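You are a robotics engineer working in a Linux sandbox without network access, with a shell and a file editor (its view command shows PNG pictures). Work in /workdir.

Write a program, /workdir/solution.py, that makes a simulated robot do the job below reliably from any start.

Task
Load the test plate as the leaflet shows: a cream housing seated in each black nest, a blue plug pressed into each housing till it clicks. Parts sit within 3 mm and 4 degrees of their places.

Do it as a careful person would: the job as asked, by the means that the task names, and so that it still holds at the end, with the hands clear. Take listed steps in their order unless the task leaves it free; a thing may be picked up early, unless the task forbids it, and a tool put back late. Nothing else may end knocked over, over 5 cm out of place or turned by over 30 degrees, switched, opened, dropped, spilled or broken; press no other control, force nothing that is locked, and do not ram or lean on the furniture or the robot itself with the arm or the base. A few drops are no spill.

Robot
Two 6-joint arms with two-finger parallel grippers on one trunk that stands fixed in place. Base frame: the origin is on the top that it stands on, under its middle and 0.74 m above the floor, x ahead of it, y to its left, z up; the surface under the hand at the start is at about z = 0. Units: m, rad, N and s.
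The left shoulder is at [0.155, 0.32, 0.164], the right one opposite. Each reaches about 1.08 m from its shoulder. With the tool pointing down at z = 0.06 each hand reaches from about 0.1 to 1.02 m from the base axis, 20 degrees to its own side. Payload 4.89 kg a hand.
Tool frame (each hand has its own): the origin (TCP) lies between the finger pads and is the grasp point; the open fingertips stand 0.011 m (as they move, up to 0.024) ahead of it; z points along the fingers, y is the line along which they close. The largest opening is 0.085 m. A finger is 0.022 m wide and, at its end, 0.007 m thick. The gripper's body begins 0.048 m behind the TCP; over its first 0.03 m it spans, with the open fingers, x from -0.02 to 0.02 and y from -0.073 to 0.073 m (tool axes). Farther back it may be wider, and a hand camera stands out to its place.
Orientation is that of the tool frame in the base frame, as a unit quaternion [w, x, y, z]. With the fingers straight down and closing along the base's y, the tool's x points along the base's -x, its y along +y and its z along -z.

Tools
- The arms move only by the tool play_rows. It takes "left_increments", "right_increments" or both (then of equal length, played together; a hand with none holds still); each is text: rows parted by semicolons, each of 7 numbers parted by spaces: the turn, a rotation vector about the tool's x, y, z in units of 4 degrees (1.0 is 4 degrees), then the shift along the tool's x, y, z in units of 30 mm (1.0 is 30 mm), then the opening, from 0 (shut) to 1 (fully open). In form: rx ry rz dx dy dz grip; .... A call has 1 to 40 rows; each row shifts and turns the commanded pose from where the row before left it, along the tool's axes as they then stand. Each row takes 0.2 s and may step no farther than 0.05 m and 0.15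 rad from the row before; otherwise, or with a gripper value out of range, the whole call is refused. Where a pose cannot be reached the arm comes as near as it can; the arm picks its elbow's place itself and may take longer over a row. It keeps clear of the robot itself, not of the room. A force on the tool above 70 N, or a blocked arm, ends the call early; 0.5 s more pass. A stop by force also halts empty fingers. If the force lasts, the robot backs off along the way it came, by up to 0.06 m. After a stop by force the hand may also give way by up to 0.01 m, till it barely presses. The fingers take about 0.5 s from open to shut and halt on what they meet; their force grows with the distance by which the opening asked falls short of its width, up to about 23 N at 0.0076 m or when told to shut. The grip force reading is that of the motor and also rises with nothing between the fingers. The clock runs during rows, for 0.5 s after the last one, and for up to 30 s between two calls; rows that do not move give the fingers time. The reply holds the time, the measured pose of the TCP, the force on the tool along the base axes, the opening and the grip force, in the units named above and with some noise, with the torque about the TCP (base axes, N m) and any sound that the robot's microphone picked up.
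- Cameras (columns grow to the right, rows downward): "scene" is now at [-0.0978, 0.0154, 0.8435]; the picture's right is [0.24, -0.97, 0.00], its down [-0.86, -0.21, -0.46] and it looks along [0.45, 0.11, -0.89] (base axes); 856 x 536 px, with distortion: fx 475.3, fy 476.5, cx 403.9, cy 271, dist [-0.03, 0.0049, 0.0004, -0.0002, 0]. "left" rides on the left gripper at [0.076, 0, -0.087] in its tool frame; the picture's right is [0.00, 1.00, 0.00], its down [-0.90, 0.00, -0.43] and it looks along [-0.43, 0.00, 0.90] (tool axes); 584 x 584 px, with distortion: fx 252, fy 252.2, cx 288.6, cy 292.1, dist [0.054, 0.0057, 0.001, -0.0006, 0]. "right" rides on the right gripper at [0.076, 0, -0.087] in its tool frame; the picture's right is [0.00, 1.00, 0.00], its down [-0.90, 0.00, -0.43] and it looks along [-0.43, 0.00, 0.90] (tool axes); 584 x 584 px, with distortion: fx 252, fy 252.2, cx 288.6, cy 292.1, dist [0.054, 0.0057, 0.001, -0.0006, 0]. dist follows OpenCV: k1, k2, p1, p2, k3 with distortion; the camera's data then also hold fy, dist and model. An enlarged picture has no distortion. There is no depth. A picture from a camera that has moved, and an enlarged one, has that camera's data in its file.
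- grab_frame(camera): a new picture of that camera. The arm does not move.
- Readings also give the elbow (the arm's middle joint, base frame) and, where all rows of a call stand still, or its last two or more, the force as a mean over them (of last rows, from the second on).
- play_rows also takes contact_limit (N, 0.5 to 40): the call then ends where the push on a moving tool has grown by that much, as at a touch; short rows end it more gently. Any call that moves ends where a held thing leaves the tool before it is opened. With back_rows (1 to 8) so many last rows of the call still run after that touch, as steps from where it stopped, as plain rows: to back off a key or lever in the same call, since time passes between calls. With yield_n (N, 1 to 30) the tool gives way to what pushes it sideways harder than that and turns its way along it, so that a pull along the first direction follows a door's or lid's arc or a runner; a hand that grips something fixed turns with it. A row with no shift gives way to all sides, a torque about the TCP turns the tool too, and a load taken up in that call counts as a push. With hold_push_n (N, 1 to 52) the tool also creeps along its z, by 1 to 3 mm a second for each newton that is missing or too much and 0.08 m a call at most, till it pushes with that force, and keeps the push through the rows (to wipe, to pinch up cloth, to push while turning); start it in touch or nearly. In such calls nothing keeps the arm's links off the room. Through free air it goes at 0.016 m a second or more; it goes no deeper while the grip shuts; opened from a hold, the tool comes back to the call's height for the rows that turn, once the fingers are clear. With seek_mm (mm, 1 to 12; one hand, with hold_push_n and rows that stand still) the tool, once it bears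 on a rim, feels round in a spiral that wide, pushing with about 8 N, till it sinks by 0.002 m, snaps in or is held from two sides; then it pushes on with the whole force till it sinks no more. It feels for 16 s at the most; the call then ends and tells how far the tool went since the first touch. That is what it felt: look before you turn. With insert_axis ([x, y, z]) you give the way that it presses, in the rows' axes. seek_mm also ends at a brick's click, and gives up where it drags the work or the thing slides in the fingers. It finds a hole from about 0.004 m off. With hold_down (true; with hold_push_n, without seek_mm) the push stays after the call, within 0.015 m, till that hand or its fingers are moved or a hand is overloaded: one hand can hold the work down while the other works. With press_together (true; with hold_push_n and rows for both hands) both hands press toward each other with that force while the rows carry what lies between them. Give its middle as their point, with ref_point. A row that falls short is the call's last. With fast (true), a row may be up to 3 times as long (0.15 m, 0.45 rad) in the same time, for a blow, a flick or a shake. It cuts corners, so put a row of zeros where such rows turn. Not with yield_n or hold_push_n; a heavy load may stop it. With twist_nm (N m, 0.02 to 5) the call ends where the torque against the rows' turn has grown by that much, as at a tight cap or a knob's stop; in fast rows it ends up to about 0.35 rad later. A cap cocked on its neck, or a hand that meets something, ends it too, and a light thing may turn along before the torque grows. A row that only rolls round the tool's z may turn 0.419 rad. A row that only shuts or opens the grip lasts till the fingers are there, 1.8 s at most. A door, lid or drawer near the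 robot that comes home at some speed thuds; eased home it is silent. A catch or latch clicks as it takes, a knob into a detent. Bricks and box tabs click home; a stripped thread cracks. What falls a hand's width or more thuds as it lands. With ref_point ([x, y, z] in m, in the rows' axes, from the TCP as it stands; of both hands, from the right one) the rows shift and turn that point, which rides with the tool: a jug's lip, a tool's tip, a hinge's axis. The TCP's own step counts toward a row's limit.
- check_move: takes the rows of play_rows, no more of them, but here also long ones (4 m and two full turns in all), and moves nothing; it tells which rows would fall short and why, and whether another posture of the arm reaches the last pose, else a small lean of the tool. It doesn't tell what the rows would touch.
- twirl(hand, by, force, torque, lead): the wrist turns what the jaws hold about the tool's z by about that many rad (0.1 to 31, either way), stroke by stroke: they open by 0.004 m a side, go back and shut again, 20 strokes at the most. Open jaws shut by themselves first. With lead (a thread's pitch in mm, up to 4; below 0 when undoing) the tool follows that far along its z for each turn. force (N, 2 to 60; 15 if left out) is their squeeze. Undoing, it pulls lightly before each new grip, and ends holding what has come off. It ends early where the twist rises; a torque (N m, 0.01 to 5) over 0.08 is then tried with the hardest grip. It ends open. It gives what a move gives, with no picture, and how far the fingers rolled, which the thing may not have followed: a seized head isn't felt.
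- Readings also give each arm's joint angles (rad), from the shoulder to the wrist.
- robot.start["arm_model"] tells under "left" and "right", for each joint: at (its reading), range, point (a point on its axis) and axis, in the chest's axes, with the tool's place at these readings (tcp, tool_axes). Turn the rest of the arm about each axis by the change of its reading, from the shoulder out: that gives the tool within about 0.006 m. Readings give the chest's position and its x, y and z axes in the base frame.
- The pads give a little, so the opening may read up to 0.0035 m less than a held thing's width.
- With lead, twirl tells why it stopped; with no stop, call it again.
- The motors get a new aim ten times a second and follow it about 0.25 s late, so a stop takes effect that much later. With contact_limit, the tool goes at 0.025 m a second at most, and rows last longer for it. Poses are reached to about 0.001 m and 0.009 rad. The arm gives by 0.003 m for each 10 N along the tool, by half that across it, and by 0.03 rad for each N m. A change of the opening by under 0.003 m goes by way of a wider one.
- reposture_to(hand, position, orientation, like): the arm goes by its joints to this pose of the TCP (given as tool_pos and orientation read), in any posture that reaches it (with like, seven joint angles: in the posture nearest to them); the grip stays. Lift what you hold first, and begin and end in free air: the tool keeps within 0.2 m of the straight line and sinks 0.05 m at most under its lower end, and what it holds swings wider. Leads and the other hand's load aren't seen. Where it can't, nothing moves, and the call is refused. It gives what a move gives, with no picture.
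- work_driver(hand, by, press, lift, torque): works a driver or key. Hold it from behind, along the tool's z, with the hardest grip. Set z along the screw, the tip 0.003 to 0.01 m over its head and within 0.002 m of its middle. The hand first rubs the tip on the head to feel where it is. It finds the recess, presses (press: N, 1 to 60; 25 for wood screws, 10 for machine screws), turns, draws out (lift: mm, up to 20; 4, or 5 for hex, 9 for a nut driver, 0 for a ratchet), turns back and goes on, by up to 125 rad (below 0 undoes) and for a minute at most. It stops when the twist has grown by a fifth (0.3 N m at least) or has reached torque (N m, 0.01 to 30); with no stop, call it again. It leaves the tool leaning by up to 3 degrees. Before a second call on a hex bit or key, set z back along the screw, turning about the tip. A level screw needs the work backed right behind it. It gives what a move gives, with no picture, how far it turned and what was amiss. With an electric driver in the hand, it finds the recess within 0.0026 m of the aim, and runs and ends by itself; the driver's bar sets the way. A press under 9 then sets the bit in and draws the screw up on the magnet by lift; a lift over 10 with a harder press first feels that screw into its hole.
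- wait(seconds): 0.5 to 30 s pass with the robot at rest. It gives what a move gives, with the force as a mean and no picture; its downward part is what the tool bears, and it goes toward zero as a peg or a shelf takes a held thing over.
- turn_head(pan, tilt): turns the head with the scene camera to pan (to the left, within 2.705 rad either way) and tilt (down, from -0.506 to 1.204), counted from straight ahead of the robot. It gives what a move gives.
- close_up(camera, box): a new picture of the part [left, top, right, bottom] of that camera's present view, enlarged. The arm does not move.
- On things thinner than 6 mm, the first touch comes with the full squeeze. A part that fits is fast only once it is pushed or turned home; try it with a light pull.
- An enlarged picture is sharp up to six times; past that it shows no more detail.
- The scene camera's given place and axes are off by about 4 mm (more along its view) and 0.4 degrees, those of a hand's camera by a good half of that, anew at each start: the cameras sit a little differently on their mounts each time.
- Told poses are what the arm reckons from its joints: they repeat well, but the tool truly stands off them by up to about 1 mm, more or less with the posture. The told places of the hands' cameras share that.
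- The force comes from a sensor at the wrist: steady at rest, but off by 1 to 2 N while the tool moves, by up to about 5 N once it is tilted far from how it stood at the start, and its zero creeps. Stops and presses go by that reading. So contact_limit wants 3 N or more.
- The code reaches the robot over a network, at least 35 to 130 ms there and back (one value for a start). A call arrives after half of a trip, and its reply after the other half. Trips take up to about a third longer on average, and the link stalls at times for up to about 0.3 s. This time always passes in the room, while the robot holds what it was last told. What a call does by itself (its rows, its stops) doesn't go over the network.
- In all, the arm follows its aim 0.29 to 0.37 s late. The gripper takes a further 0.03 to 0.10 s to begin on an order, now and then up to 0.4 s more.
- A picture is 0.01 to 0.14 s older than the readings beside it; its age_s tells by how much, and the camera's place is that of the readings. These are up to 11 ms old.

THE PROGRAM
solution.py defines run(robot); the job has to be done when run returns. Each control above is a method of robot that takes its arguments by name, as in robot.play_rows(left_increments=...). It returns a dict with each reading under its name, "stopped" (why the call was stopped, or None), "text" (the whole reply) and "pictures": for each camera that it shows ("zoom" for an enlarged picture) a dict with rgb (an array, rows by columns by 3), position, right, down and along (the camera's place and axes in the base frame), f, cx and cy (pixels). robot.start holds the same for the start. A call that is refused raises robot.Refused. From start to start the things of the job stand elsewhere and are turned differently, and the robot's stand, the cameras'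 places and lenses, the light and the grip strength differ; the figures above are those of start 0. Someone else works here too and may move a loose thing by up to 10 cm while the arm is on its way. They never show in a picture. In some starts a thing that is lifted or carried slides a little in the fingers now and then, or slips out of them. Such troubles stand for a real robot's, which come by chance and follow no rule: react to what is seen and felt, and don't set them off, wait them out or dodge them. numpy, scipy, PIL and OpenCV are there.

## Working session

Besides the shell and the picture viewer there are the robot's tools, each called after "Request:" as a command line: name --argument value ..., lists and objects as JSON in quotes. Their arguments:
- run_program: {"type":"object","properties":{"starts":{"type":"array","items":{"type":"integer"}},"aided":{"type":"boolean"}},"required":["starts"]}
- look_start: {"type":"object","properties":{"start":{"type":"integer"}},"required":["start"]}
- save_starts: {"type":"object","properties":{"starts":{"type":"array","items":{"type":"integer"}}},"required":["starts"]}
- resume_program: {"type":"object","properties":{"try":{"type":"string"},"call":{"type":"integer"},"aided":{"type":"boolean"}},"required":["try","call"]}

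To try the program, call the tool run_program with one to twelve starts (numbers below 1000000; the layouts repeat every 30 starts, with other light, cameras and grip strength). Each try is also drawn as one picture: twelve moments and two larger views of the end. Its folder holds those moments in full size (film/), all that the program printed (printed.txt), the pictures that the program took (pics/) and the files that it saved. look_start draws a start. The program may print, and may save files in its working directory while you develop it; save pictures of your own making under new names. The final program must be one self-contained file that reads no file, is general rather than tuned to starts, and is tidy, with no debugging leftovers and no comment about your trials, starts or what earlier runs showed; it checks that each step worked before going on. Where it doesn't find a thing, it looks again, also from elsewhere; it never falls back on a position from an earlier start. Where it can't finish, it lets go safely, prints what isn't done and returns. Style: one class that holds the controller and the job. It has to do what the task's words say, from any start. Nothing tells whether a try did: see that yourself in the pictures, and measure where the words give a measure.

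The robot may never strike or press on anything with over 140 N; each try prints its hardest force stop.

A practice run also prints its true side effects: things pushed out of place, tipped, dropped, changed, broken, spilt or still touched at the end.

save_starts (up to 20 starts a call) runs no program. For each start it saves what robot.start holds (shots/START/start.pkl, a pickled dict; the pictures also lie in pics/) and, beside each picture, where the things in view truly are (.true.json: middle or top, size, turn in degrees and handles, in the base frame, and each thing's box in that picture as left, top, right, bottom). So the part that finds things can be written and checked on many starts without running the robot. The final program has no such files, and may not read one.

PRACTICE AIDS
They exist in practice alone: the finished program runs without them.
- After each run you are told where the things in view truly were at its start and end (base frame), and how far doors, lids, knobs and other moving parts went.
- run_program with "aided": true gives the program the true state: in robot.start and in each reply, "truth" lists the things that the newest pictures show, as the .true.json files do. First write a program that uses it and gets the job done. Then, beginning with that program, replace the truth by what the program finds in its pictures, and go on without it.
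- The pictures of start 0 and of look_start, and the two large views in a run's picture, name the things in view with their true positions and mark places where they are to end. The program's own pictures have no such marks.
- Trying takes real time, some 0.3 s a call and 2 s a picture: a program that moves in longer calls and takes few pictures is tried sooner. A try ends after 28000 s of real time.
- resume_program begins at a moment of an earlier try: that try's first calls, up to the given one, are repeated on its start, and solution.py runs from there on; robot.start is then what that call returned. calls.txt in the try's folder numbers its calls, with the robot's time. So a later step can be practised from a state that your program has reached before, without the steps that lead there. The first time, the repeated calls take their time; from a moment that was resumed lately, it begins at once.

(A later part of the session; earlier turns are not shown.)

Request:
run_program --starts '[148,137,131,130,154,149,132,133,134,135,136,138]' --aided true

```text
start 148: the program ran to its end; ended at 442 s after 177 calls; force stops 0; side effects: none; picture: runs/041_start148/film.png
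truly, at the start (base frame, m): valve housing middle [0.071, 0.723, 0.057], turned 170.0 degrees; valve housing middle [0.254, 0.796, 0.06], turned -92.0 degrees; valve housing middle [0.351, 0.793, 0.06], turned -92.0 degrees; test plug middle [0.449, 0.38, 0.013], turned -67.0 degrees; test plug middle [0.476, 0.518, 0.013], turned -166.0 degrees; pocket tray middle [0.254, 0.794, 0.011], turned -92.0 degrees; plunger middle [0.388, -0.02, 0.018], turned 90.0 degrees; diaphragm middle [0.388, 0.06, 0.012], turned 90.0 degrees; leaflet middle [0.612, -0.185, 0.133], turned -90.0 degrees; retaining cap middle [0.388, 0.127, 0.012], turned 90.0 degrees; plunger middle [0.318, -0.02, 0.018], turned 90.0 degrees; diaphragm middle [0.318, 0.06, 0.012], turned 90.0 degrees; plunger holder middle [0.318, -0.02, 0.007], turned -90.0 degrees; retaining cap middle [0.318, 0.127, 0.012], turned 90.0 degrees; diaphragm tray middle [0.318, 0.095, 0.005], turned -90.0 degrees; plunger middle [0.248, -0.02, 0.018], turned 90.0 degrees
truly, at the end (base frame, m): valve housing middle [0.333, 0.624, 0.083], turned 180.0 degrees; valve housing middle [0.333, 0.514, 0.083], turned -179.0 degrees; valve housing middle [0.333, 0.404, 0.083], turned -180.0 degrees; test plug middle [0.338, 0.404, 0.116], turned 120.0 degrees; test plug middle [0.338, 0.515, 0.116], turned -89.0 degrees; test plug middle [0.338, 0.624, 0.116], turned -122.0 degrees

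start 137: the program ran to its end; ended at 450 s after 186 calls; force stops 0; side effects: none; picture: runs/041_start137/film.png
truly, at the start (base frame, m): valve housing middle [0.168, 0.633, 0.057], turned 179.0 degrees; valve housing middle [0.348, 0.714, 0.06], turned -85.0 degrees; valve housing middle [0.444, 0.722, 0.06], turned -85.0 degrees; test plug middle [0.454, 0.393, 0.013], turned -10.0 degrees; test plug middle [0.099, 0.246, 0.013], turned -69.0 degrees; test plug middle [0.212, 0.419, 0.013], turned 19.0 degrees; retaining cap middle [0.388, 0.027, 0.012], turned 90.0 degrees; retaining cap middle [0.318, 0.027, 0.012], turned 90.0 degrees; diaphragm middle [0.388, -0.04, 0.012], turned 90.0 degrees; diaphragm middle [0.318, -0.04, 0.012], turned 90.0 degrees; diaphragm tray middle [0.318, -0.005, 0.005], turned -90.0 degrees; plunger middle [0.388, -0.12, 0.018], turned 90.0 degrees; retaining cap middle [0.248, 0.027, 0.012], turned 90.0 degrees; plunger middle [0.318, -0.12, 0.018], turned 90.0 degrees; diaphragm middle [0.248, -0.04, 0.012], turned 90.0 degrees; plunger holder middle [0.318, -0.12, 0.007], turned -90.0 degrees
truly, at the end (base frame, m): valve housing middle [0.333, 0.525, 0.083], turned 180.0 degrees; valve housing middle [0.334, 0.415, 0.083], turned -180.0 degrees; valve housing middle [0.334, 0.304, 0.083], turned 180.0 degrees; test plug middle [0.338, 0.525, 0.116], turned -10.0 degrees; test plug middle [0.339, 0.304, 0.116], turned -110.0 degrees; test plug middle [0.339, 0.415, 0.116], turned -62.0 degrees

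start 131: the program ran to its end; ended at 381 s after 147 calls; force stops 0; side effects: none; picture: runs/041_start131/film.png
truly, at the start (base frame, m): valve housing middle [0.166, 0.596, 0.052], turned -3.0 degrees; valve housing middle [0.342, 0.727, 0.06], turned -89.0 degrees; valve housing middle [0.439, 0.729, 0.06], turned -89.0 degrees; test plug middle [0.043, 0.304, 0.013], turned -173.0 degrees; test plug middle [0.169, 0.287, 0.013], turned -142.0 degrees; test plug middle [0.2, 0.135, 0.013], turned 154.0 degrees; retaining cap middle [0.388, 0.027, 0.012], turned 90.0 degrees; retaining cap middle [0.318, 0.027, 0.012], turned 90.0 degrees; diaphragm middle [0.388, -0.04, 0.012], turned 90.0 degrees; diaphragm tray middle [0.318, -0.005, 0.005], turned -90.0 degrees; diaphragm middle [0.318, -0.04, 0.012], turned 90.0 degrees; retaining cap middle [0.248, 0.027, 0.012], turned 90.0 degrees; plug tray middle [0.328, 0.165, 0.006], turned -90.0 degrees; plunger middle [0.388, -0.12, 0.018], turned 90.0 degrees; diaphragm middle [0.248, -0.04, 0.012], turned 90.0 degrees; plunger middle [0.318, -0.12, 0.018], turned 90.0 degrees
truly, at the end (base frame, m): valve housing middle [0.333, 0.526, 0.083], turned -180.0 degrees; valve housing middle [0.333, 0.414, 0.083], turned 180.0 degrees; valve housing middle [0.334, 0.304, 0.083], turned -180.0 degrees; test plug middle [0.338, 0.414, 0.116], turned 97.0 degrees; test plug middle [0.339, 0.304, 0.116], turned 172.0 degrees; test plug middle [0.338, 0.526, 0.116], turned -138.0 degrees

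start 130: the program ran to its end; ended at 379 s after 157 calls; force stops 0; side effects: none; picture: runs/041_start130/film.png
truly, at the start (base frame, m): valve housing middle [0.189, 0.332, 0.057], turned -139.0 degrees; valve housing middle [0.355, 0.419, 0.06], turned -89.0 degrees; valve housing middle [0.452, 0.421, 0.06], turned -89.0 degrees; test plug middle [0.077, 0.056, 0.013], turned -12.0 degrees; test plug middle [0.125, -0.117, 0.013], turned 8.0 degrees; test plug middle [0.332, -0.132, 0.017], turned -154.0 degrees; leaflet middle [0.599, 0.07, 0.133], turned -82.0 degrees; plug tray middle [0.349, -0.105, 0.006], turned -86.0 degrees; pocket tray middle [0.355, 0.418, 0.011], turned -89.0 degrees
truly, at the end (base frame, m): valve housing middle [0.333, 0.225, 0.083], turned -180.0 degrees; valve housing middle [0.334, 0.115, 0.083], turned -180.0 degrees; valve housing middle [0.334, 0.004, 0.083], turned 180.0 degrees; test plug middle [0.338, 0.225, 0.116], turned -35.0 degrees; test plug middle [0.339, 0.115, 0.116], turned 52.0 degrees; test plug middle [0.339, 0.004, 0.116], turned -113.0 degrees

start 154: the program ran to its end; ended at 450 s after 175 calls; force stops 0; side effects: none; picture: runs/041_start154/film.png
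truly, at the start (base frame, m): valve housing middle [0.048, 0.69, 0.057], turned -132.0 degrees; valve housing middle [0.229, 0.657, 0.06], turned -96.0 degrees; valve housing middle [0.326, 0.648, 0.06], turned -96.0 degrees; test plug middle [0.396, 0.245, 0.013], turned 67.0 degrees; test plug middle [0.492, 0.17, 0.013], turned 53.0 degrees; test plug middle [0.133, 0.26, 0.013], turned -57.0 degrees; retaining cap middle [0.338, -0.023, 0.012], turned 90.0 degrees; diaphragm middle [0.338, -0.09, 0.012], turned 90.0 degrees; retaining cap middle [0.268, -0.023, 0.012], turned 90.0 degrees; plunger middle [0.338, -0.17, 0.018], turned 90.0 degrees; plug tray middle [0.278, 0.115, 0.006], turned -90.0 degrees; diaphragm tray middle [0.268, -0.055, 0.005], turned -90.0 degrees; diaphragm middle [0.268, -0.09, 0.012], turned 90.0 degrees; leaflet middle [0.562, -0.335, 0.133], turned -90.0 degrees; pocket tray middle [0.229, 0.656, 0.011], turned -96.0 degrees
truly, at the end (base frame, m): valve housing middle [0.283, 0.475, 0.083], turned 180.0 degrees; valve housing middle [0.284, 0.255, 0.083], turned 180.0 degrees; valve housing middle [0.284, 0.366, 0.083], turned -179.0 degrees; test plug middle [0.288, 0.475, 0.116], turned 45.0 degrees; test plug middle [0.289, 0.366, 0.116], turned 144.0 degrees; test plug middle [0.289, 0.255, 0.116], turned 11.0 degrees
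setback: the housing can't be taken as planned

start 149: the program ran to its end; ended at 402 s after 179 calls; force stops 0; side effects: none; picture: runs/041_start149/film.png
truly, at the start (base frame, m): valve housing middle [0.141, 0.809, 0.057], turned -125.0 degrees; valve housing middle [0.327, 0.815, 0.06], turned -95.0 degrees; valve housing middle [0.424, 0.807, 0.06], turned -95.0 degrees; test plug middle [0.148, 0.518, 0.013], turned -99.0 degrees; test plug middle [0.528, 0.357, 0.013], turned -44.0 degrees; test plug middle [0.441, 0.489, 0.015], turned -68.0 degrees; plunger middle [0.388, -0.02, 0.018], turned 90.0 degrees; diaphragm middle [0.388, 0.06, 0.012], turned 90.0 degrees; plunger middle [0.318, -0.02, 0.018], turned 90.0 degrees; diaphragm middle [0.318, 0.06, 0.012], turned 90.0 degrees; retaining cap middle [0.388, 0.127, 0.012], turned 90.0 degrees; plunger holder middle [0.318, -0.02, 0.007], turned -90.0 degrees; retaining cap middle [0.318, 0.127, 0.012], turned 90.0 degrees; pocket tray middle [0.327, 0.813, 0.011], turned -95.0 degrees; diaphragm tray middle [0.318, 0.095, 0.005], turned -90.0 degrees; plunger middle [0.248, -0.02, 0.018], turned 90.0 degrees
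truly, at the end (base frame, m): valve housing middle [0.333, 0.625, 0.083], turned 180.0 degrees; valve housing middle [0.333, 0.404, 0.083], turned 180.0 degrees; valve housing middle [0.333, 0.515, 0.083], turned -180.0 degrees; test plug middle [0.338, 0.404, 0.116], turned -145.0 degrees; test plug middle [0.338, 0.625, 0.116], turned 46.0 degrees; test plug middle [0.338, 0.515, 0.116], turned -46.0 degrees

start 132: the program ran to its end; ended at 348 s after 151 calls; force stops 0; side effects: none; picture: runs/041_start132/film.png
truly, at the start (base frame, m): valve housing middle [0.181, 0.176, 0.052], turned 158.0 degrees; valve housing middle [0.342, 0.44, 0.06], turned -92.0 degrees; valve housing middle [0.439, 0.437, 0.06], turned -92.0 degrees; test plug middle [0.479, -0.002, 0.013], turned 91.0 degrees; test plug middle [0.191, -0.103, 0.013], turned -1.0 degrees; test plug middle [0.208, 0.068, 0.013], turned 99.0 degrees; plug tray middle [0.328, -0.085, 0.006], turned -90.0 degrees; leaflet middle [0.622, 0.143, 0.133], turned -88.0 degrees; retaining cap middle [0.388, -0.223, 0.012], turned 90.0 degrees; retaining cap middle [0.318, -0.223, 0.012], turned 90.0 degrees; retaining cap middle [0.248, -0.223, 0.012], turned 90.0 degrees
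truly, at the end (base frame, m): valve housing middle [0.334, 0.276, 0.083], turned -180.0 degrees; valve housing middle [0.333, 0.164, 0.083], turned 180.0 degrees; valve housing middle [0.333, 0.054, 0.083], turned 180.0 degrees; test plug middle [0.338, 0.164, 0.116], turned 84.0 degrees; test plug middle [0.338, 0.054, 0.116], turned 22.0 degrees; test plug middle [0.339, 0.276, 0.116], turned 77.0 degrees

start 133: the program ran to its end; ended at 392 s after 155 calls; force stops 0; side effects: none; picture: runs/041_start133/film.png
truly, at the start (base frame, m): valve housing middle [0.128, 0.275, 0.051], turned 18.0 degrees; valve housing middle [0.389, 0.366, 0.06], turned -103.0 degrees; valve housing middle [0.482, 0.341, 0.06], turned -102.0 degrees; test plug middle [0.163, -0.122, 0.013], turned -19.0 degrees; test plug middle [0.489, -0.088, 0.013], turned -98.0 degrees; test plug middle [0.148, -0.195, 0.013], turned -109.0 degrees; leaflet middle [0.623, 0.113, 0.133], turned -90.0 degrees; retaining cap middle [0.388, -0.323, 0.012], turned 90.0 degrees; diaphragm middle [0.388, -0.39, 0.012], turned 90.0 degrees; leaflet middle [0.612, -0.635, 0.133], turned -90.0 degrees; plunger middle [0.388, -0.47, 0.018], turned 90.0 degrees; retaining cap middle [0.318, -0.323, 0.012], turned 90.0 degrees; pocket tray middle [0.383, 0.36, 0.011], turned -103.0 degrees; plug tray middle [0.328, -0.185, 0.006], turned -90.0 degrees; diaphragm tray middle [0.318, -0.355, 0.005], turned -90.0 degrees; diaphragm middle [0.318, -0.39, 0.012], turned 90.0 degrees
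truly, at the end (base frame, m): valve housing middle [0.334, 0.175, 0.083], turned 180.0 degrees; valve housing middle [0.333, -0.046, 0.083], turned -180.0 degrees; valve housing middle [0.333, 0.065, 0.083], turned -180.0 degrees; test plug middle [0.338, 0.065, 0.116], turned -19.0 degrees; test plug middle [0.339, 0.175, 0.116], turned -121.0 degrees; test plug middle [0.338, -0.046, 0.116], turned -86.0 degrees

start 134: the program ran to its end; ended at 425 s after 174 calls; force stops 0; side effects: none; picture: runs/041_start134/film.png
truly, at the start (base frame, m): valve housing middle [0.092, 0.661, 0.06], turned -97.0 degrees; valve housing middle [0.188, 0.65, 0.06], turned -97.0 degrees; valve housing middle [0.408, 0.432, 0.052], turned 91.0 degrees; test plug middle [0.417, 0.32, 0.013], turned -74.0 degrees; test plug middle [0.079, 0.198, 0.013], turned -147.0 degrees; test plug middle [0.447, 0.053, 0.013], turned -21.0 degrees; retaining cap middle [0.338, -0.023, 0.012], turned 90.0 degrees; retaining cap middle [0.268, -0.023, 0.012], turned 90.0 degrees; plug tray middle [0.278, 0.115, 0.006], turned -90.0 degrees; diaphragm middle [0.338, -0.09, 0.012], turned 90.0 degrees; diaphragm tray middle [0.268, -0.055, 0.005], turned -90.0 degrees; pocket tray middle [0.188, 0.648, 0.011], turned -97.0 degrees; diaphragm middle [0.268, -0.09, 0.012], turned 90.0 degrees; retaining cap middle [0.198, -0.023, 0.012], turned 90.0 degrees; plunger middle [0.338, -0.17, 0.018], turned 90.0 degrees; diaphragm middle [0.198, -0.09, 0.012], turned 90.0 degrees
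truly, at the end (base frame, m): valve housing middle [0.284, 0.475, 0.083], turned 179.0 degrees; valve housing middle [0.283, 0.255, 0.083], turned 180.0 degrees; valve housing middle [0.283, 0.366, 0.083], turned -180.0 degrees; test plug middle [0.289, 0.475, 0.116], turned -118.0 degrees; test plug middle [0.288, 0.255, 0.116], turned -147.0 degrees; test plug middle [0.288, 0.366, 0.116], turned 24.0 degrees

start 135: the program ran to its end; ended at 457 s after 180 calls; force stops 0; side effects: none; picture: runs/041_start135/film.png
truly, at the start (base frame, m): valve housing middle [0.16, 0.643, 0.06], turned -86.0 degrees; valve housing middle [0.534, 0.706, 0.052], turned 32.0 degrees; valve housing middle [0.412, 0.369, 0.052], turned -83.0 degrees; test plug middle [0.071, 0.201, 0.013], turned -25.0 degrees; test plug middle [0.431, 0.165, 0.013], turned 106.0 degrees; test plug middle [0.091, 0.134, 0.013], turned 60.0 degrees; retaining cap middle [0.338, -0.023, 0.012], turned 90.0 degrees; diaphragm middle [0.338, -0.09, 0.012], turned 90.0 degrees; retaining cap middle [0.268, -0.023, 0.012], turned 90.0 degrees; diaphragm tray middle [0.268, -0.055, 0.005], turned -90.0 degrees; diaphragm middle [0.268, -0.09, 0.012], turned 90.0 degrees; plug tray middle [0.278, 0.115, 0.006], turned -90.0 degrees; leaflet middle [0.576, 0.395, 0.133], turned -91.0 degrees; plunger middle [0.338, -0.17, 0.018], turned 90.0 degrees; retaining cap middle [0.198, -0.023, 0.012], turned 90.0 degrees; plunger middle [0.268, -0.17, 0.018], turned 90.0 degrees
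truly, at the end (base frame, m): valve housing middle [0.283, 0.475, 0.083], turned -180.0 degrees; valve housing middle [0.284, 0.364, 0.083], turned -180.0 degrees; valve housing middle [0.283, 0.254, 0.083], turned -180.0 degrees; test plug middle [0.289, 0.364, 0.116], turned -25.0 degrees; test plug middle [0.288, 0.475, 0.116], turned 147.0 degrees; test plug middle [0.288, 0.254, 0.116], turned 38.0 degrees
setback: the housing has slipped out

start 136: the program ran to its end; ended at 350 s after 145 calls; force stops 0; side effects: none; picture: runs/041_start136/film.png
truly, at the start (base frame, m): valve housing middle [0.193, 0.29, 0.052], turned -168.0 degrees; valve housing middle [0.348, 0.467, 0.06], turned -86.0 degrees; valve housing middle [0.445, 0.474, 0.06], turned -86.0 degrees; test plug middle [0.371, -0.108, 0.017], turned -174.0 degrees; test plug middle [0.123, 0.041, 0.013], turned 37.0 degrees; test plug middle [0.471, 0.213, 0.013], turned 130.0 degrees; leaflet middle [0.63, 0.194, 0.133], turned -90.0 degrees; diaphragm middle [0.388, -0.29, 0.012], turned 90.0 degrees; retaining cap middle [0.388, -0.223, 0.012], turned 90.0 degrees; plunger middle [0.388, -0.37, 0.018], turned 90.0 degrees; diaphragm middle [0.318, -0.29, 0.012], turned 90.0 degrees; leaflet middle [0.612, -0.535, 0.133], turned -90.0 degrees; retaining cap middle [0.318, -0.223, 0.012], turned 90.0 degrees; plunger middle [0.318, -0.37, 0.018], turned 90.0 degrees; diaphragm tray middle [0.318, -0.255, 0.005], turned -90.0 degrees; plunger holder middle [0.318, -0.37, 0.007], turned -90.0 degrees
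truly, at the end (base frame, m): valve housing middle [0.333, 0.276, 0.083], turned -180.0 degrees; valve housing middle [0.333, 0.164, 0.083], turned -180.0 degrees; valve housing middle [0.333, 0.055, 0.083], turned -180.0 degrees; test plug middle [0.338, 0.055, 0.116], turned -151.0 degrees; test plug middle [0.338, 0.164, 0.116], turned 59.0 degrees; test plug middle [0.338, 0.276, 0.116], turned 153.0 degrees

start 138: the program ran to its end; ended at 377 s after 160 calls; force stops 0; side effects: none; picture: runs/041_start138/film.png
truly, at the start (base frame, m): valve housing middle [0.153, 0.168, 0.052], turned -113.0 degrees; valve housing middle [0.356, 0.415, 0.06], turned -91.0 degrees; valve housing middle [0.453, 0.412, 0.06], turned -91.0 degrees; test plug middle [0.108, 0.002, 0.013], turned -40.0 degrees; test plug middle [0.195, -0.051, 0.013], turned 9.0 degrees; test plug middle [0.147, -0.126, 0.013], turned -7.0 degrees; leaflet middle [0.607, 0.042, 0.133], turned -83.0 degrees; plug tray middle [0.328, -0.135, 0.006], turned -90.0 degrees
truly, at the end (base frame, m): valve housing middle [0.333, 0.224, 0.083], turned -180.0 degrees; valve housing middle [0.334, 0.003, 0.083], turned 179.0 degrees; valve housing middle [0.333, 0.114, 0.083], turned 180.0 degrees; test plug middle [0.338, 0.224, 0.116], turned -39.0 degrees; test plug middle [0.338, 0.114, 0.116], turned 32.0 degrees; test plug middle [0.339, 0.003, 0.116], turned 15.0 degrees
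```

```bash
cd /workdir; ls -la solution.py dev/final.py; cd dev; python lint.py; cp /workdir/dev/final.py /workdir/solution.py; cd ..; wc solution.py; python -c "import ast;ast.parse(open('solution.py').read())"; grep -n "open(\|pickle\|truth\|imwrite\|\.save" solution.py | head
```

```text
-rw-r--r-- 1 agent agent 100084 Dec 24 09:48 dev/final.py
-rw-r--r-- 1 agent agent 108125 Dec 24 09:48 solution.py
unused def __init__
kw once reverse
kw once endpoint
kw once directed
kw once indices
kw once return_predecessors
kw once seconds
kw once keepdims
kw once hold_push_n
kw once seek_mm
kw once insert_axis
no doc: ['__init__']
0 long 0
  1962  12501 100084 solution.py
```

Request:
run_program --starts '[180,181,182,183,186,187,188,189,169,170,171,172]'

```text
start 180: the program ran to its end; ended at 393 s after 159 calls; force stops 0; side effects: none; picture: runs/042_start180/film.png
truly, at the start (base frame, m): valve housing middle [0.104, 0.216, 0.052], turned 8.0 degrees; valve housing middle [0.307, 0.367, 0.06], turned -91.0 degrees; valve housing middle [0.483, 0.418, 0.057], turned 0.0 degrees; test plug middle [0.361, -0.152, 0.017], turned -5.0 degrees; test plug middle [0.103, 0.02, 0.013], turned 11.0 degrees; test plug middle [0.158, -0.005, 0.013], turned 151.0 degrees; leaflet middle [0.527, 0.042, 0.133], turned -90.0 degrees; pocket tray middle [0.307, 0.365, 0.011], turned -91.0 degrees
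truly, at the end (base frame, m): valve housing middle [0.284, 0.175, 0.083], turned -180.0 degrees; valve housing middle [0.284, -0.046, 0.083], turned 180.0 degrees; valve housing middle [0.283, 0.065, 0.083], turned -180.0 degrees; test plug middle [0.289, -0.046, 0.116], turned -51.0 degrees; test plug middle [0.288, 0.065, 0.116], turned -34.0 degrees; test plug middle [0.289, 0.175, 0.116], turned 151.0 degrees

start 181: the program ran to its end; ended at 877 s after 335 calls; force stops 0; side effects: none; picture: runs/042_start181/film.png
truly, at the start (base frame, m): valve housing middle [0.218, 0.42, 0.06], turned -93.0 degrees; valve housing middle [0.179, 0.219, 0.052], turned -123.0 degrees; valve housing middle [0.412, 0.411, 0.06], turned -93.0 degrees; test plug middle [0.138, -0.071, 0.013], turned 14.0 degrees; test plug middle [0.544, -0.173, 0.013], turned 92.0 degrees; test plug middle [0.187, -0.18, 0.013], turned -99.0 degrees; pocket tray middle [0.315, 0.414, 0.011], turned -93.0 degrees; leaflet middle [0.631, 0.159, 0.133], turned -89.0 degrees; plug tray middle [0.328, -0.135, 0.006], turned -90.0 degrees
truly, at the end (base frame, m): valve housing middle [0.334, 0.005, 0.083], turned 180.0 degrees; valve housing middle [0.334, 0.226, 0.083], turned -180.0 degrees; valve housing middle [0.333, 0.115, 0.083], turned 180.0 degrees; test plug middle [0.338, 0.115, 0.116], turned 81.0 degrees; test plug middle [0.339, 0.005, 0.116], turned -77.0 degrees
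setback: the housing has slipped out
setback: the plug has slipped out
setback: the plug isn't where it was
not done: no plug in nest 1

start 182: the program ran to its end; ended at 386 s after 163 calls; force stops 0; side effects: none; picture: runs/042_start182/film.png
truly, at the start (base frame, m): valve housing middle [0.13, 0.67, 0.057], turned -129.0 degrees; valve housing middle [0.284, 0.797, 0.06], turned -90.0 degrees; valve housing middle [0.381, 0.798, 0.06], turned -90.0 degrees; test plug middle [0.218, 0.363, 0.013], turned 145.0 degrees; test plug middle [0.53, 0.29, 0.013], turned -88.0 degrees; test plug middle [0.456, 0.344, 0.013], turned 148.0 degrees; plunger middle [0.388, -0.02, 0.018], turned 90.0 degrees; diaphragm middle [0.388, 0.06, 0.012], turned 90.0 degrees; plunger middle [0.318, -0.02, 0.018], turned 90.0 degrees; retaining cap middle [0.388, 0.127, 0.012], turned 90.0 degrees; diaphragm middle [0.318, 0.06, 0.012], turned 90.0 degrees; retaining cap middle [0.318, 0.127, 0.012], turned 90.0 degrees; plunger holder middle [0.318, -0.02, 0.007], turned -90.0 degrees; diaphragm tray middle [0.318, 0.095, 0.005], turned -90.0 degrees; plunger middle [0.248, -0.02, 0.018], turned 90.0 degrees; diaphragm middle [0.248, 0.06, 0.012], turned 90.0 degrees
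truly, at the end (base frame, m): valve housing middle [0.334, 0.624, 0.083], turned -180.0 degrees; valve housing middle [0.333, 0.515, 0.083], turned -180.0 degrees; valve housing middle [0.334, 0.404, 0.083], turned -180.0 degrees; test plug middle [0.339, 0.404, 0.116], turned 79.0 degrees; test plug middle [0.339, 0.624, 0.116], turned 2.0 degrees; test plug middle [0.338, 0.515, 0.116], turned 148.0 degrees

start 183: the program ran to its end; ended at 382 s after 149 calls; force stops 0; side effects: none; picture: runs/042_start183/film.png
truly, at the start (base frame, m): valve housing middle [0.163, 0.237, 0.052], turned 84.0 degrees; valve housing middle [0.364, 0.363, 0.06], turned -87.0 degrees; valve housing middle [0.461, 0.368, 0.06], turned -87.0 degrees; test plug middle [0.497, -0.022, 0.013], turned 167.0 degrees; test plug middle [0.482, 0.097, 0.013], turned 58.0 degrees; test plug middle [0.422, -0.217, 0.017], turned 88.0 degrees; leaflet middle [0.632, 0.1, 0.133], turned -90.0 degrees; pocket tray middle [0.364, 0.362, 0.011], turned -87.0 degrees; plug tray middle [0.331, -0.199, 0.006], turned -87.0 degrees
truly, at the end (base frame, m): valve housing middle [0.335, 0.176, 0.083], turned 180.0 degrees; valve housing middle [0.334, 0.065, 0.083], turned 180.0 degrees; valve housing middle [0.332, -0.046, 0.083], turned 180.0 degrees; test plug middle [0.339, 0.065, 0.116], turned -148.0 degrees; test plug middle [0.34, 0.176, 0.116], turned 80.0 degrees; test plug middle [0.337, -0.046, 0.116], turned 109.0 degrees

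start 186: the program ran to its end; ended at 437 s after 169 calls; force stops 0; side effects: none; picture: runs/042_start186/film.png
truly, at the start (base frame, m): valve housing middle [0.222, 0.727, 0.06], turned -89.0 degrees; valve housing middle [0.168, 0.558, 0.051], turned -36.0 degrees; valve housing middle [0.416, 0.729, 0.06], turned -89.0 degrees; test plug middle [0.145, 0.258, 0.013], turned 59.0 degrees; test plug middle [0.489, 0.234, 0.013], turned -124.0 degrees; test plug middle [0.441, 0.335, 0.015], turned -125.0 degrees; retaining cap middle [0.388, 0.027, 0.012], turned 90.0 degrees; retaining cap middle [0.318, 0.027, 0.012], turned 90.0 degrees; diaphragm middle [0.388, -0.04, 0.012], turned 90.0 degrees; diaphragm middle [0.318, -0.04, 0.012], turned 90.0 degrees; diaphragm tray middle [0.318, -0.005, 0.005], turned -90.0 degrees; retaining cap middle [0.248, 0.027, 0.012], turned 90.0 degrees; pocket tray middle [0.319, 0.726, 0.011], turned -89.0 degrees; plug tray middle [0.328, 0.165, 0.006], turned -90.0 degrees; plunger middle [0.388, -0.12, 0.018], turned 90.0 degrees; diaphragm middle [0.248, -0.04, 0.012], turned 90.0 degrees
truly, at the end (base frame, m): valve housing middle [0.333, 0.416, 0.083], turned -180.0 degrees; valve housing middle [0.333, 0.526, 0.083], turned -180.0 degrees; valve housing middle [0.332, 0.305, 0.083], turned -180.0 degrees; test plug middle [0.337, 0.305, 0.116], turned 35.0 degrees; test plug middle [0.338, 0.416, 0.116], turned -147.0 degrees; test plug middle [0.338, 0.526, 0.116], turned -104.0 degrees

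start 187: the program ran to its end; ended at 369 s after 151 calls; force stops 0; side effects: none; picture: runs/042_start187/film.png
truly, at the start (base frame, m): valve housing middle [0.135, 0.212, 0.052], turned -82.0 degrees; valve housing middle [0.284, 0.426, 0.06], turned -87.0 degrees; valve housing middle [0.381, 0.431, 0.06], turned -87.0 degrees; test plug middle [0.4, -0.128, 0.017], turned 154.0 degrees; test plug middle [0.19, -0.093, 0.013], turned -42.0 degrees; test plug middle [0.162, 0.062, 0.013], turned -128.0 degrees; leaflet middle [0.568, 0.238, 0.133], turned -87.0 degrees; pocket tray middle [0.284, 0.424, 0.011], turned -87.0 degrees; plug tray middle [0.394, -0.127, 0.006], turned -63.0 degrees
truly, at the end (base frame, m): valve housing middle [0.284, 0.226, 0.083], turned -179.0 degrees; valve housing middle [0.283, 0.115, 0.083], turned 180.0 degrees; valve housing middle [0.285, 0.004, 0.083], turned -180.0 degrees; test plug middle [0.288, 0.115, 0.116], turned 176.0 degrees; test plug middle [0.29, 0.004, 0.116], turned -43.0 degrees; test plug middle [0.289, 0.226, 0.116], turned -127.0 degrees

start 188: the program ran to its end; ended at 378 s after 152 calls; force stops 0; side effects: none; picture: runs/042_start188/film.png
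truly, at the start (base frame, m): valve housing middle [0.187, 0.283, 0.056], turned -97.0 degrees; valve housing middle [0.335, 0.417, 0.06], turned -90.0 degrees; valve housing middle [0.432, 0.417, 0.06], turned -90.0 degrees; test plug middle [0.31, -0.13, 0.017], turned 110.0 degrees; test plug middle [0.141, 0.084, 0.013], turned 174.0 degrees; test plug middle [0.48, 0.125, 0.013], turned -27.0 degrees; pocket tray middle [0.335, 0.415, 0.011], turned -90.0 degrees; leaflet middle [0.632, 0.15, 0.133], turned -90.0 degrees; plug tray middle [0.345, -0.128, 0.006], turned -107.0 degrees
truly, at the end (base frame, m): valve housing middle [0.333, 0.226, 0.083], turned 180.0 degrees; valve housing middle [0.332, 0.115, 0.083], turned 180.0 degrees; valve housing middle [0.333, 0.004, 0.083], turned 180.0 degrees; test plug middle [0.338, 0.004, 0.116], turned 131.0 degrees; test plug middle [0.337, 0.115, 0.116], turned -167.0 degrees; test plug middle [0.338, 0.226, 0.116], turned 16.0 degrees

start 189: the program ran to its end; ended at 385 s after 158 calls; force stops 0; side effects: none; picture: runs/042_start189/film.png
truly, at the start (base frame, m): valve housing middle [0.123, 0.26, 0.052], turned -105.0 degrees; valve housing middle [0.359, 0.408, 0.06], turned -88.0 degrees; valve housing middle [0.456, 0.411, 0.06], turned -88.0 degrees; test plug middle [0.213, 0.01, 0.013], turned -164.0 degrees; test plug middle [0.244, -0.069, 0.013], turned -140.0 degrees; test plug middle [0.443, 0.081, 0.013], turned -64.0 degrees; leaflet middle [0.626, 0.142, 0.133], turned -89.0 degrees; leaflet middle [0.612, -0.585, 0.133], turned -90.0 degrees; retaining cap middle [0.388, -0.273, 0.012], turned 90.0 degrees; diaphragm middle [0.388, -0.34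, 0.012], turned 90.0 degrees; plunger middle [0.388, -0.42, 0.018], turned 90.0 degrees; pocket tray middle [0.359, 0.407, 0.011], turned -88.0 degrees; retaining cap middle [0.318, -0.273, 0.012], turned 90.0 degrees; diaphragm middle [0.318, -0.34, 0.012], turned 90.0 degrees; diaphragm tray middle [0.318, -0.305, 0.005], turned -90.0 degrees; plunger middle [0.318, -0.42, 0.018], turned 90.0 degrees
truly, at the end (base frame, m): valve housing middle [0.333, 0.226, 0.083], turned 180.0 degrees; valve housing middle [0.333, 0.116, 0.083], turned -180.0 degrees; valve housing middle [0.334, 0.005, 0.083], turned -180.0 degrees; test plug middle [0.339, 0.005, 0.116], turned 173.0 degrees; test plug middle [0.338, 0.226, 0.116], turned -73.0 degrees; test plug middle [0.338, 0.116, 0.116], turned -63.0 degrees

start 169: the program ran to its end; ended at 409 s after 160 calls; force stops 0; side effects: none; picture: runs/042_start169/film.png
truly, at the start (base frame, m): valve housing middle [0.208, 0.702, 0.06], turned -91.0 degrees; valve housing middle [0.305, 0.7, 0.06], turned -91.0 degrees; valve housing middle [0.402, 0.698, 0.06], turned -91.0 degrees; test plug middle [0.33, 0.226, 0.015], turned -120.0 degrees; test plug middle [0.208, 0.27, 0.013], turned 77.0 degrees; test plug middle [0.492, 0.23, 0.013], turned -101.0 degrees; retaining cap middle [0.388, 0.027, 0.012], turned 90.0 degrees; diaphragm middle [0.388, -0.04, 0.012], turned 90.0 degrees; retaining cap middle [0.318, 0.027, 0.012], turned 90.0 degrees; diaphragm middle [0.318, -0.04, 0.012], turned 90.0 degrees; diaphragm tray middle [0.318, -0.005, 0.005], turned -90.0 degrees; plunger middle [0.388, -0.12, 0.018], turned 90.0 degrees; retaining cap middle [0.248, 0.027, 0.012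], turned 90.0 degrees; plunger middle [0.318, -0.12, 0.018], turned 90.0 degrees; diaphragm middle [0.248, -0.04, 0.012], turned 90.0 degrees; plunger holder middle [0.318, -0.12, 0.007], turned -90.0 degrees
truly, at the end (base frame, m): valve housing middle [0.333, 0.524, 0.083], turned 180.0 degrees; valve housing middle [0.333, 0.415, 0.083], turned 180.0 degrees; valve housing middle [0.333, 0.304, 0.083], turned -180.0 degrees; test plug middle [0.338, 0.415, 0.116], turned -76.0 degrees; test plug middle [0.338, 0.304, 0.116], turned 86.0 degrees; test plug middle [0.338, 0.524, 0.116], turned -33.0 degrees

start 170: the program ran to its end; ended at 384 s after 164 calls; force stops 0; side effects: none; picture: runs/042_start170/film.png
truly, at the start (base frame, m): valve housing middle [0.158, 0.228, 0.051], turned -11.0 degrees; valve housing middle [0.48, 0.173, 0.052], turned 82.0 degrees; valve housing middle [0.404, 0.379, 0.06], turned -90.0 degrees; test plug middle [0.245, -0.157, 0.013], turned -49.0 degrees; test plug middle [0.463, -0.117, 0.015], turned -54.0 degrees; test plug middle [0.385, -0.175, 0.017], turned -157.0 degrees; leaflet middle [0.632, 0.1, 0.133], turned -90.0 degrees; pocket tray middle [0.306, 0.378, 0.011], turned -90.0 degrees; plug tray middle [0.393, -0.17, 0.006], turned -90.0 degrees
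truly, at the end (base frame, m): valve housing middle [0.332, -0.045, 0.083], turned -180.0 degrees; valve housing middle [0.334, 0.177, 0.083], turned 180.0 degrees; valve housing middle [0.333, 0.066, 0.083], turned -180.0 degrees; test plug middle [0.337, -0.045, 0.116], turned -50.0 degrees; test plug middle [0.339, 0.177, 0.116], turned 36.0 degrees; test plug middle [0.338, 0.066, 0.116], turned -136.0 degrees

start 171: the program ran to its end; ended at 387 s after 161 calls; force stops 0; side effects: none; picture: runs/042_start171/film.png
truly, at the start (base frame, m): valve housing middle [0.477, 0.207, 0.052], turned 76.0 degrees; valve housing middle [0.332, 0.401, 0.06], turned -88.0 degrees; valve housing middle [0.429, 0.404, 0.06], turned -88.0 degrees; test plug middle [0.102, 0.015, 0.013], turned 156.0 degrees; test plug middle [0.231, -0.188, 0.017], turned 101.0 degrees; test plug middle [0.481, -0.015, 0.013], turned -42.0 degrees; leaflet middle [0.633, 0.143, 0.133], turned -90.0 degrees; pocket tray middle [0.332, 0.399, 0.011], turned -88.0 degrees
truly, at the end (base frame, m): valve housing middle [0.333, 0.225, 0.083], turned -180.0 degrees; valve housing middle [0.334, 0.115, 0.083], turned 180.0 degrees; valve housing middle [0.334, 0.004, 0.083], turned -180.0 degrees; test plug middle [0.339, 0.115, 0.116], turned 133.0 degrees; test plug middle [0.339, 0.004, 0.116], turned 146.0 degrees; test plug middle [0.338, 0.225, 0.116], turned 15.0 degrees

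start 172: the program ran to its end; ended at 399 s after 106 calls; force stops 0; side effects: none; picture: runs/042_start172/film.png
truly, at the start (base frame, m): valve housing middle [0.108, 0.637, 0.06], turned -81.0 degrees; valve housing middle [0.203, 0.652, 0.06], turned -81.0 degrees; valve housing middle [0.299, 0.667, 0.06], turned -81.0 degrees; test plug middle [0.405, 0.392, 0.013], turned -114.0 degrees; test plug middle [0.121, 0.139, 0.013], turned -38.0 degrees; test plug middle [0.116, 0.261, 0.013], turned 8.0 degrees; retaining cap middle [0.338, -0.023, 0.012], turned 90.0 degrees; retaining cap middle [0.268, -0.023, 0.012], turned 90.0 degrees; plug tray middle [0.278, 0.115, 0.006], turned -90.0 degrees; diaphragm middle [0.338, -0.09, 0.012], turned 90.0 degrees; diaphragm tray middle [0.268, -0.055, 0.005], turned -90.0 degrees; diaphragm middle [0.268, -0.09, 0.012], turned 90.0 degrees; retaining cap middle [0.198, -0.023, 0.012], turned 90.0 degrees; plunger middle [0.338, -0.17, 0.018], turned 90.0 degrees; diaphragm middle [0.198, -0.09, 0.012], turned 90.0 degrees; plunger middle [0.268, -0.17, 0.018], turned 90.0 degrees
truly, at the end (base frame, m): valve housing middle [0.285, 0.475, 0.083], turned 180.0 degrees; valve housing middle [0.203, 0.652, 0.06], turned -81.0 degrees; valve housing middle [0.285, 0.365, 0.083], turned -180.0 degrees; test plug middle [0.405, 0.392, 0.013], turned -114.0 degrees; test plug middle [0.121, 0.139, 0.013], turned -38.0 degrees; test plug middle [0.116, 0.261, 0.013], turned 8.0 degrees
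not done: no housing in nest 3
not done: no plug in nest 1
not done: no plug in nest 2
not done: no plug in nest 3
```

```bash
cd /workdir; for s in 172 181; do echo == $s; cat runs/042_start$s/printed.txt; ls runs/042_start$s; ls runs/042_start$s/pics | wc -l; done; cut -c1-200 runs/042_start172/calls.txt | tail -60
```

```text
== 172
not done: no housing in nest 3
not done: no plug in nest 1
not done: no plug in nest 2
not done: no plug in nest 3
calls.txt
film
film.png
pics
printed.txt
solution.py
72
== 181
setback: the housing has slipped out
setback: the plug has slipped out
setback: the plug isn't where it was
not done: no plug in nest 1
calls.txt
film
film.png
pics
printed.txt
solution.py
172
47 184.5 s play_rows
48 189.4 s play_rows
49 191.5 s play_rows
50 193.6 s play_rows
51 199.5 s play_rows
52 200.6 s wait
53 200.7 s grab_frame
54 205.9 s play_rows
55 207.8 s play_rows
56 210.3 s play_rows
57 211.6 s play_rows
58 213.9 s play_rows
59 215.0 s wait
60 215.1 s grab_frame
61 228.1 s play_rows
62 230.6 s play_rows
63 231.6 s wait
64 231.7 s grab_frame
65 231.9 s close_up
66 233.7 s play_rows
67 234.8 s wait
68 234.8 s grab_frame
69 235.0 s close_up
70 239.0 s play_rows
71 240.1 s wait
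72 240.1 s grab_frame
73 240.3 s close_up
74 269.2 s play_rows
75 275.2 s play_rows
76 276.3 s wait
77 276.4 s grab_frame
78 296.9 s play_rows
79 297.9 s wait
80 298.0 s grab_frame
81 298.2 s close_up
82 300.1 s play_rows
83 301.2 s wait
84 301.3 s grab_frame
85 301.5 s close_up
86 304.8 s play_rows
87 305.9 s wait
88 305.9 s grab_frame
89 306.1 s close_up
90 333.1 s play_rows
91 339.6 s play_rows
92 340.6 s wait
93 340.7 s grab_frame
94 364.1 s play_rows
95 365.1 s wait
96 365.2 s grab_frame
97 365.4 s close_up
98 367.3 s play_rows
99 368.4 s wait
100 368.4 s grab_frame
101 368.7 s close_up
102 373.8 s play_rows
103 374.9 s wait
104 374.9 s grab_frame
105 375.1 s close_up
106 399.1 s play_rows
```

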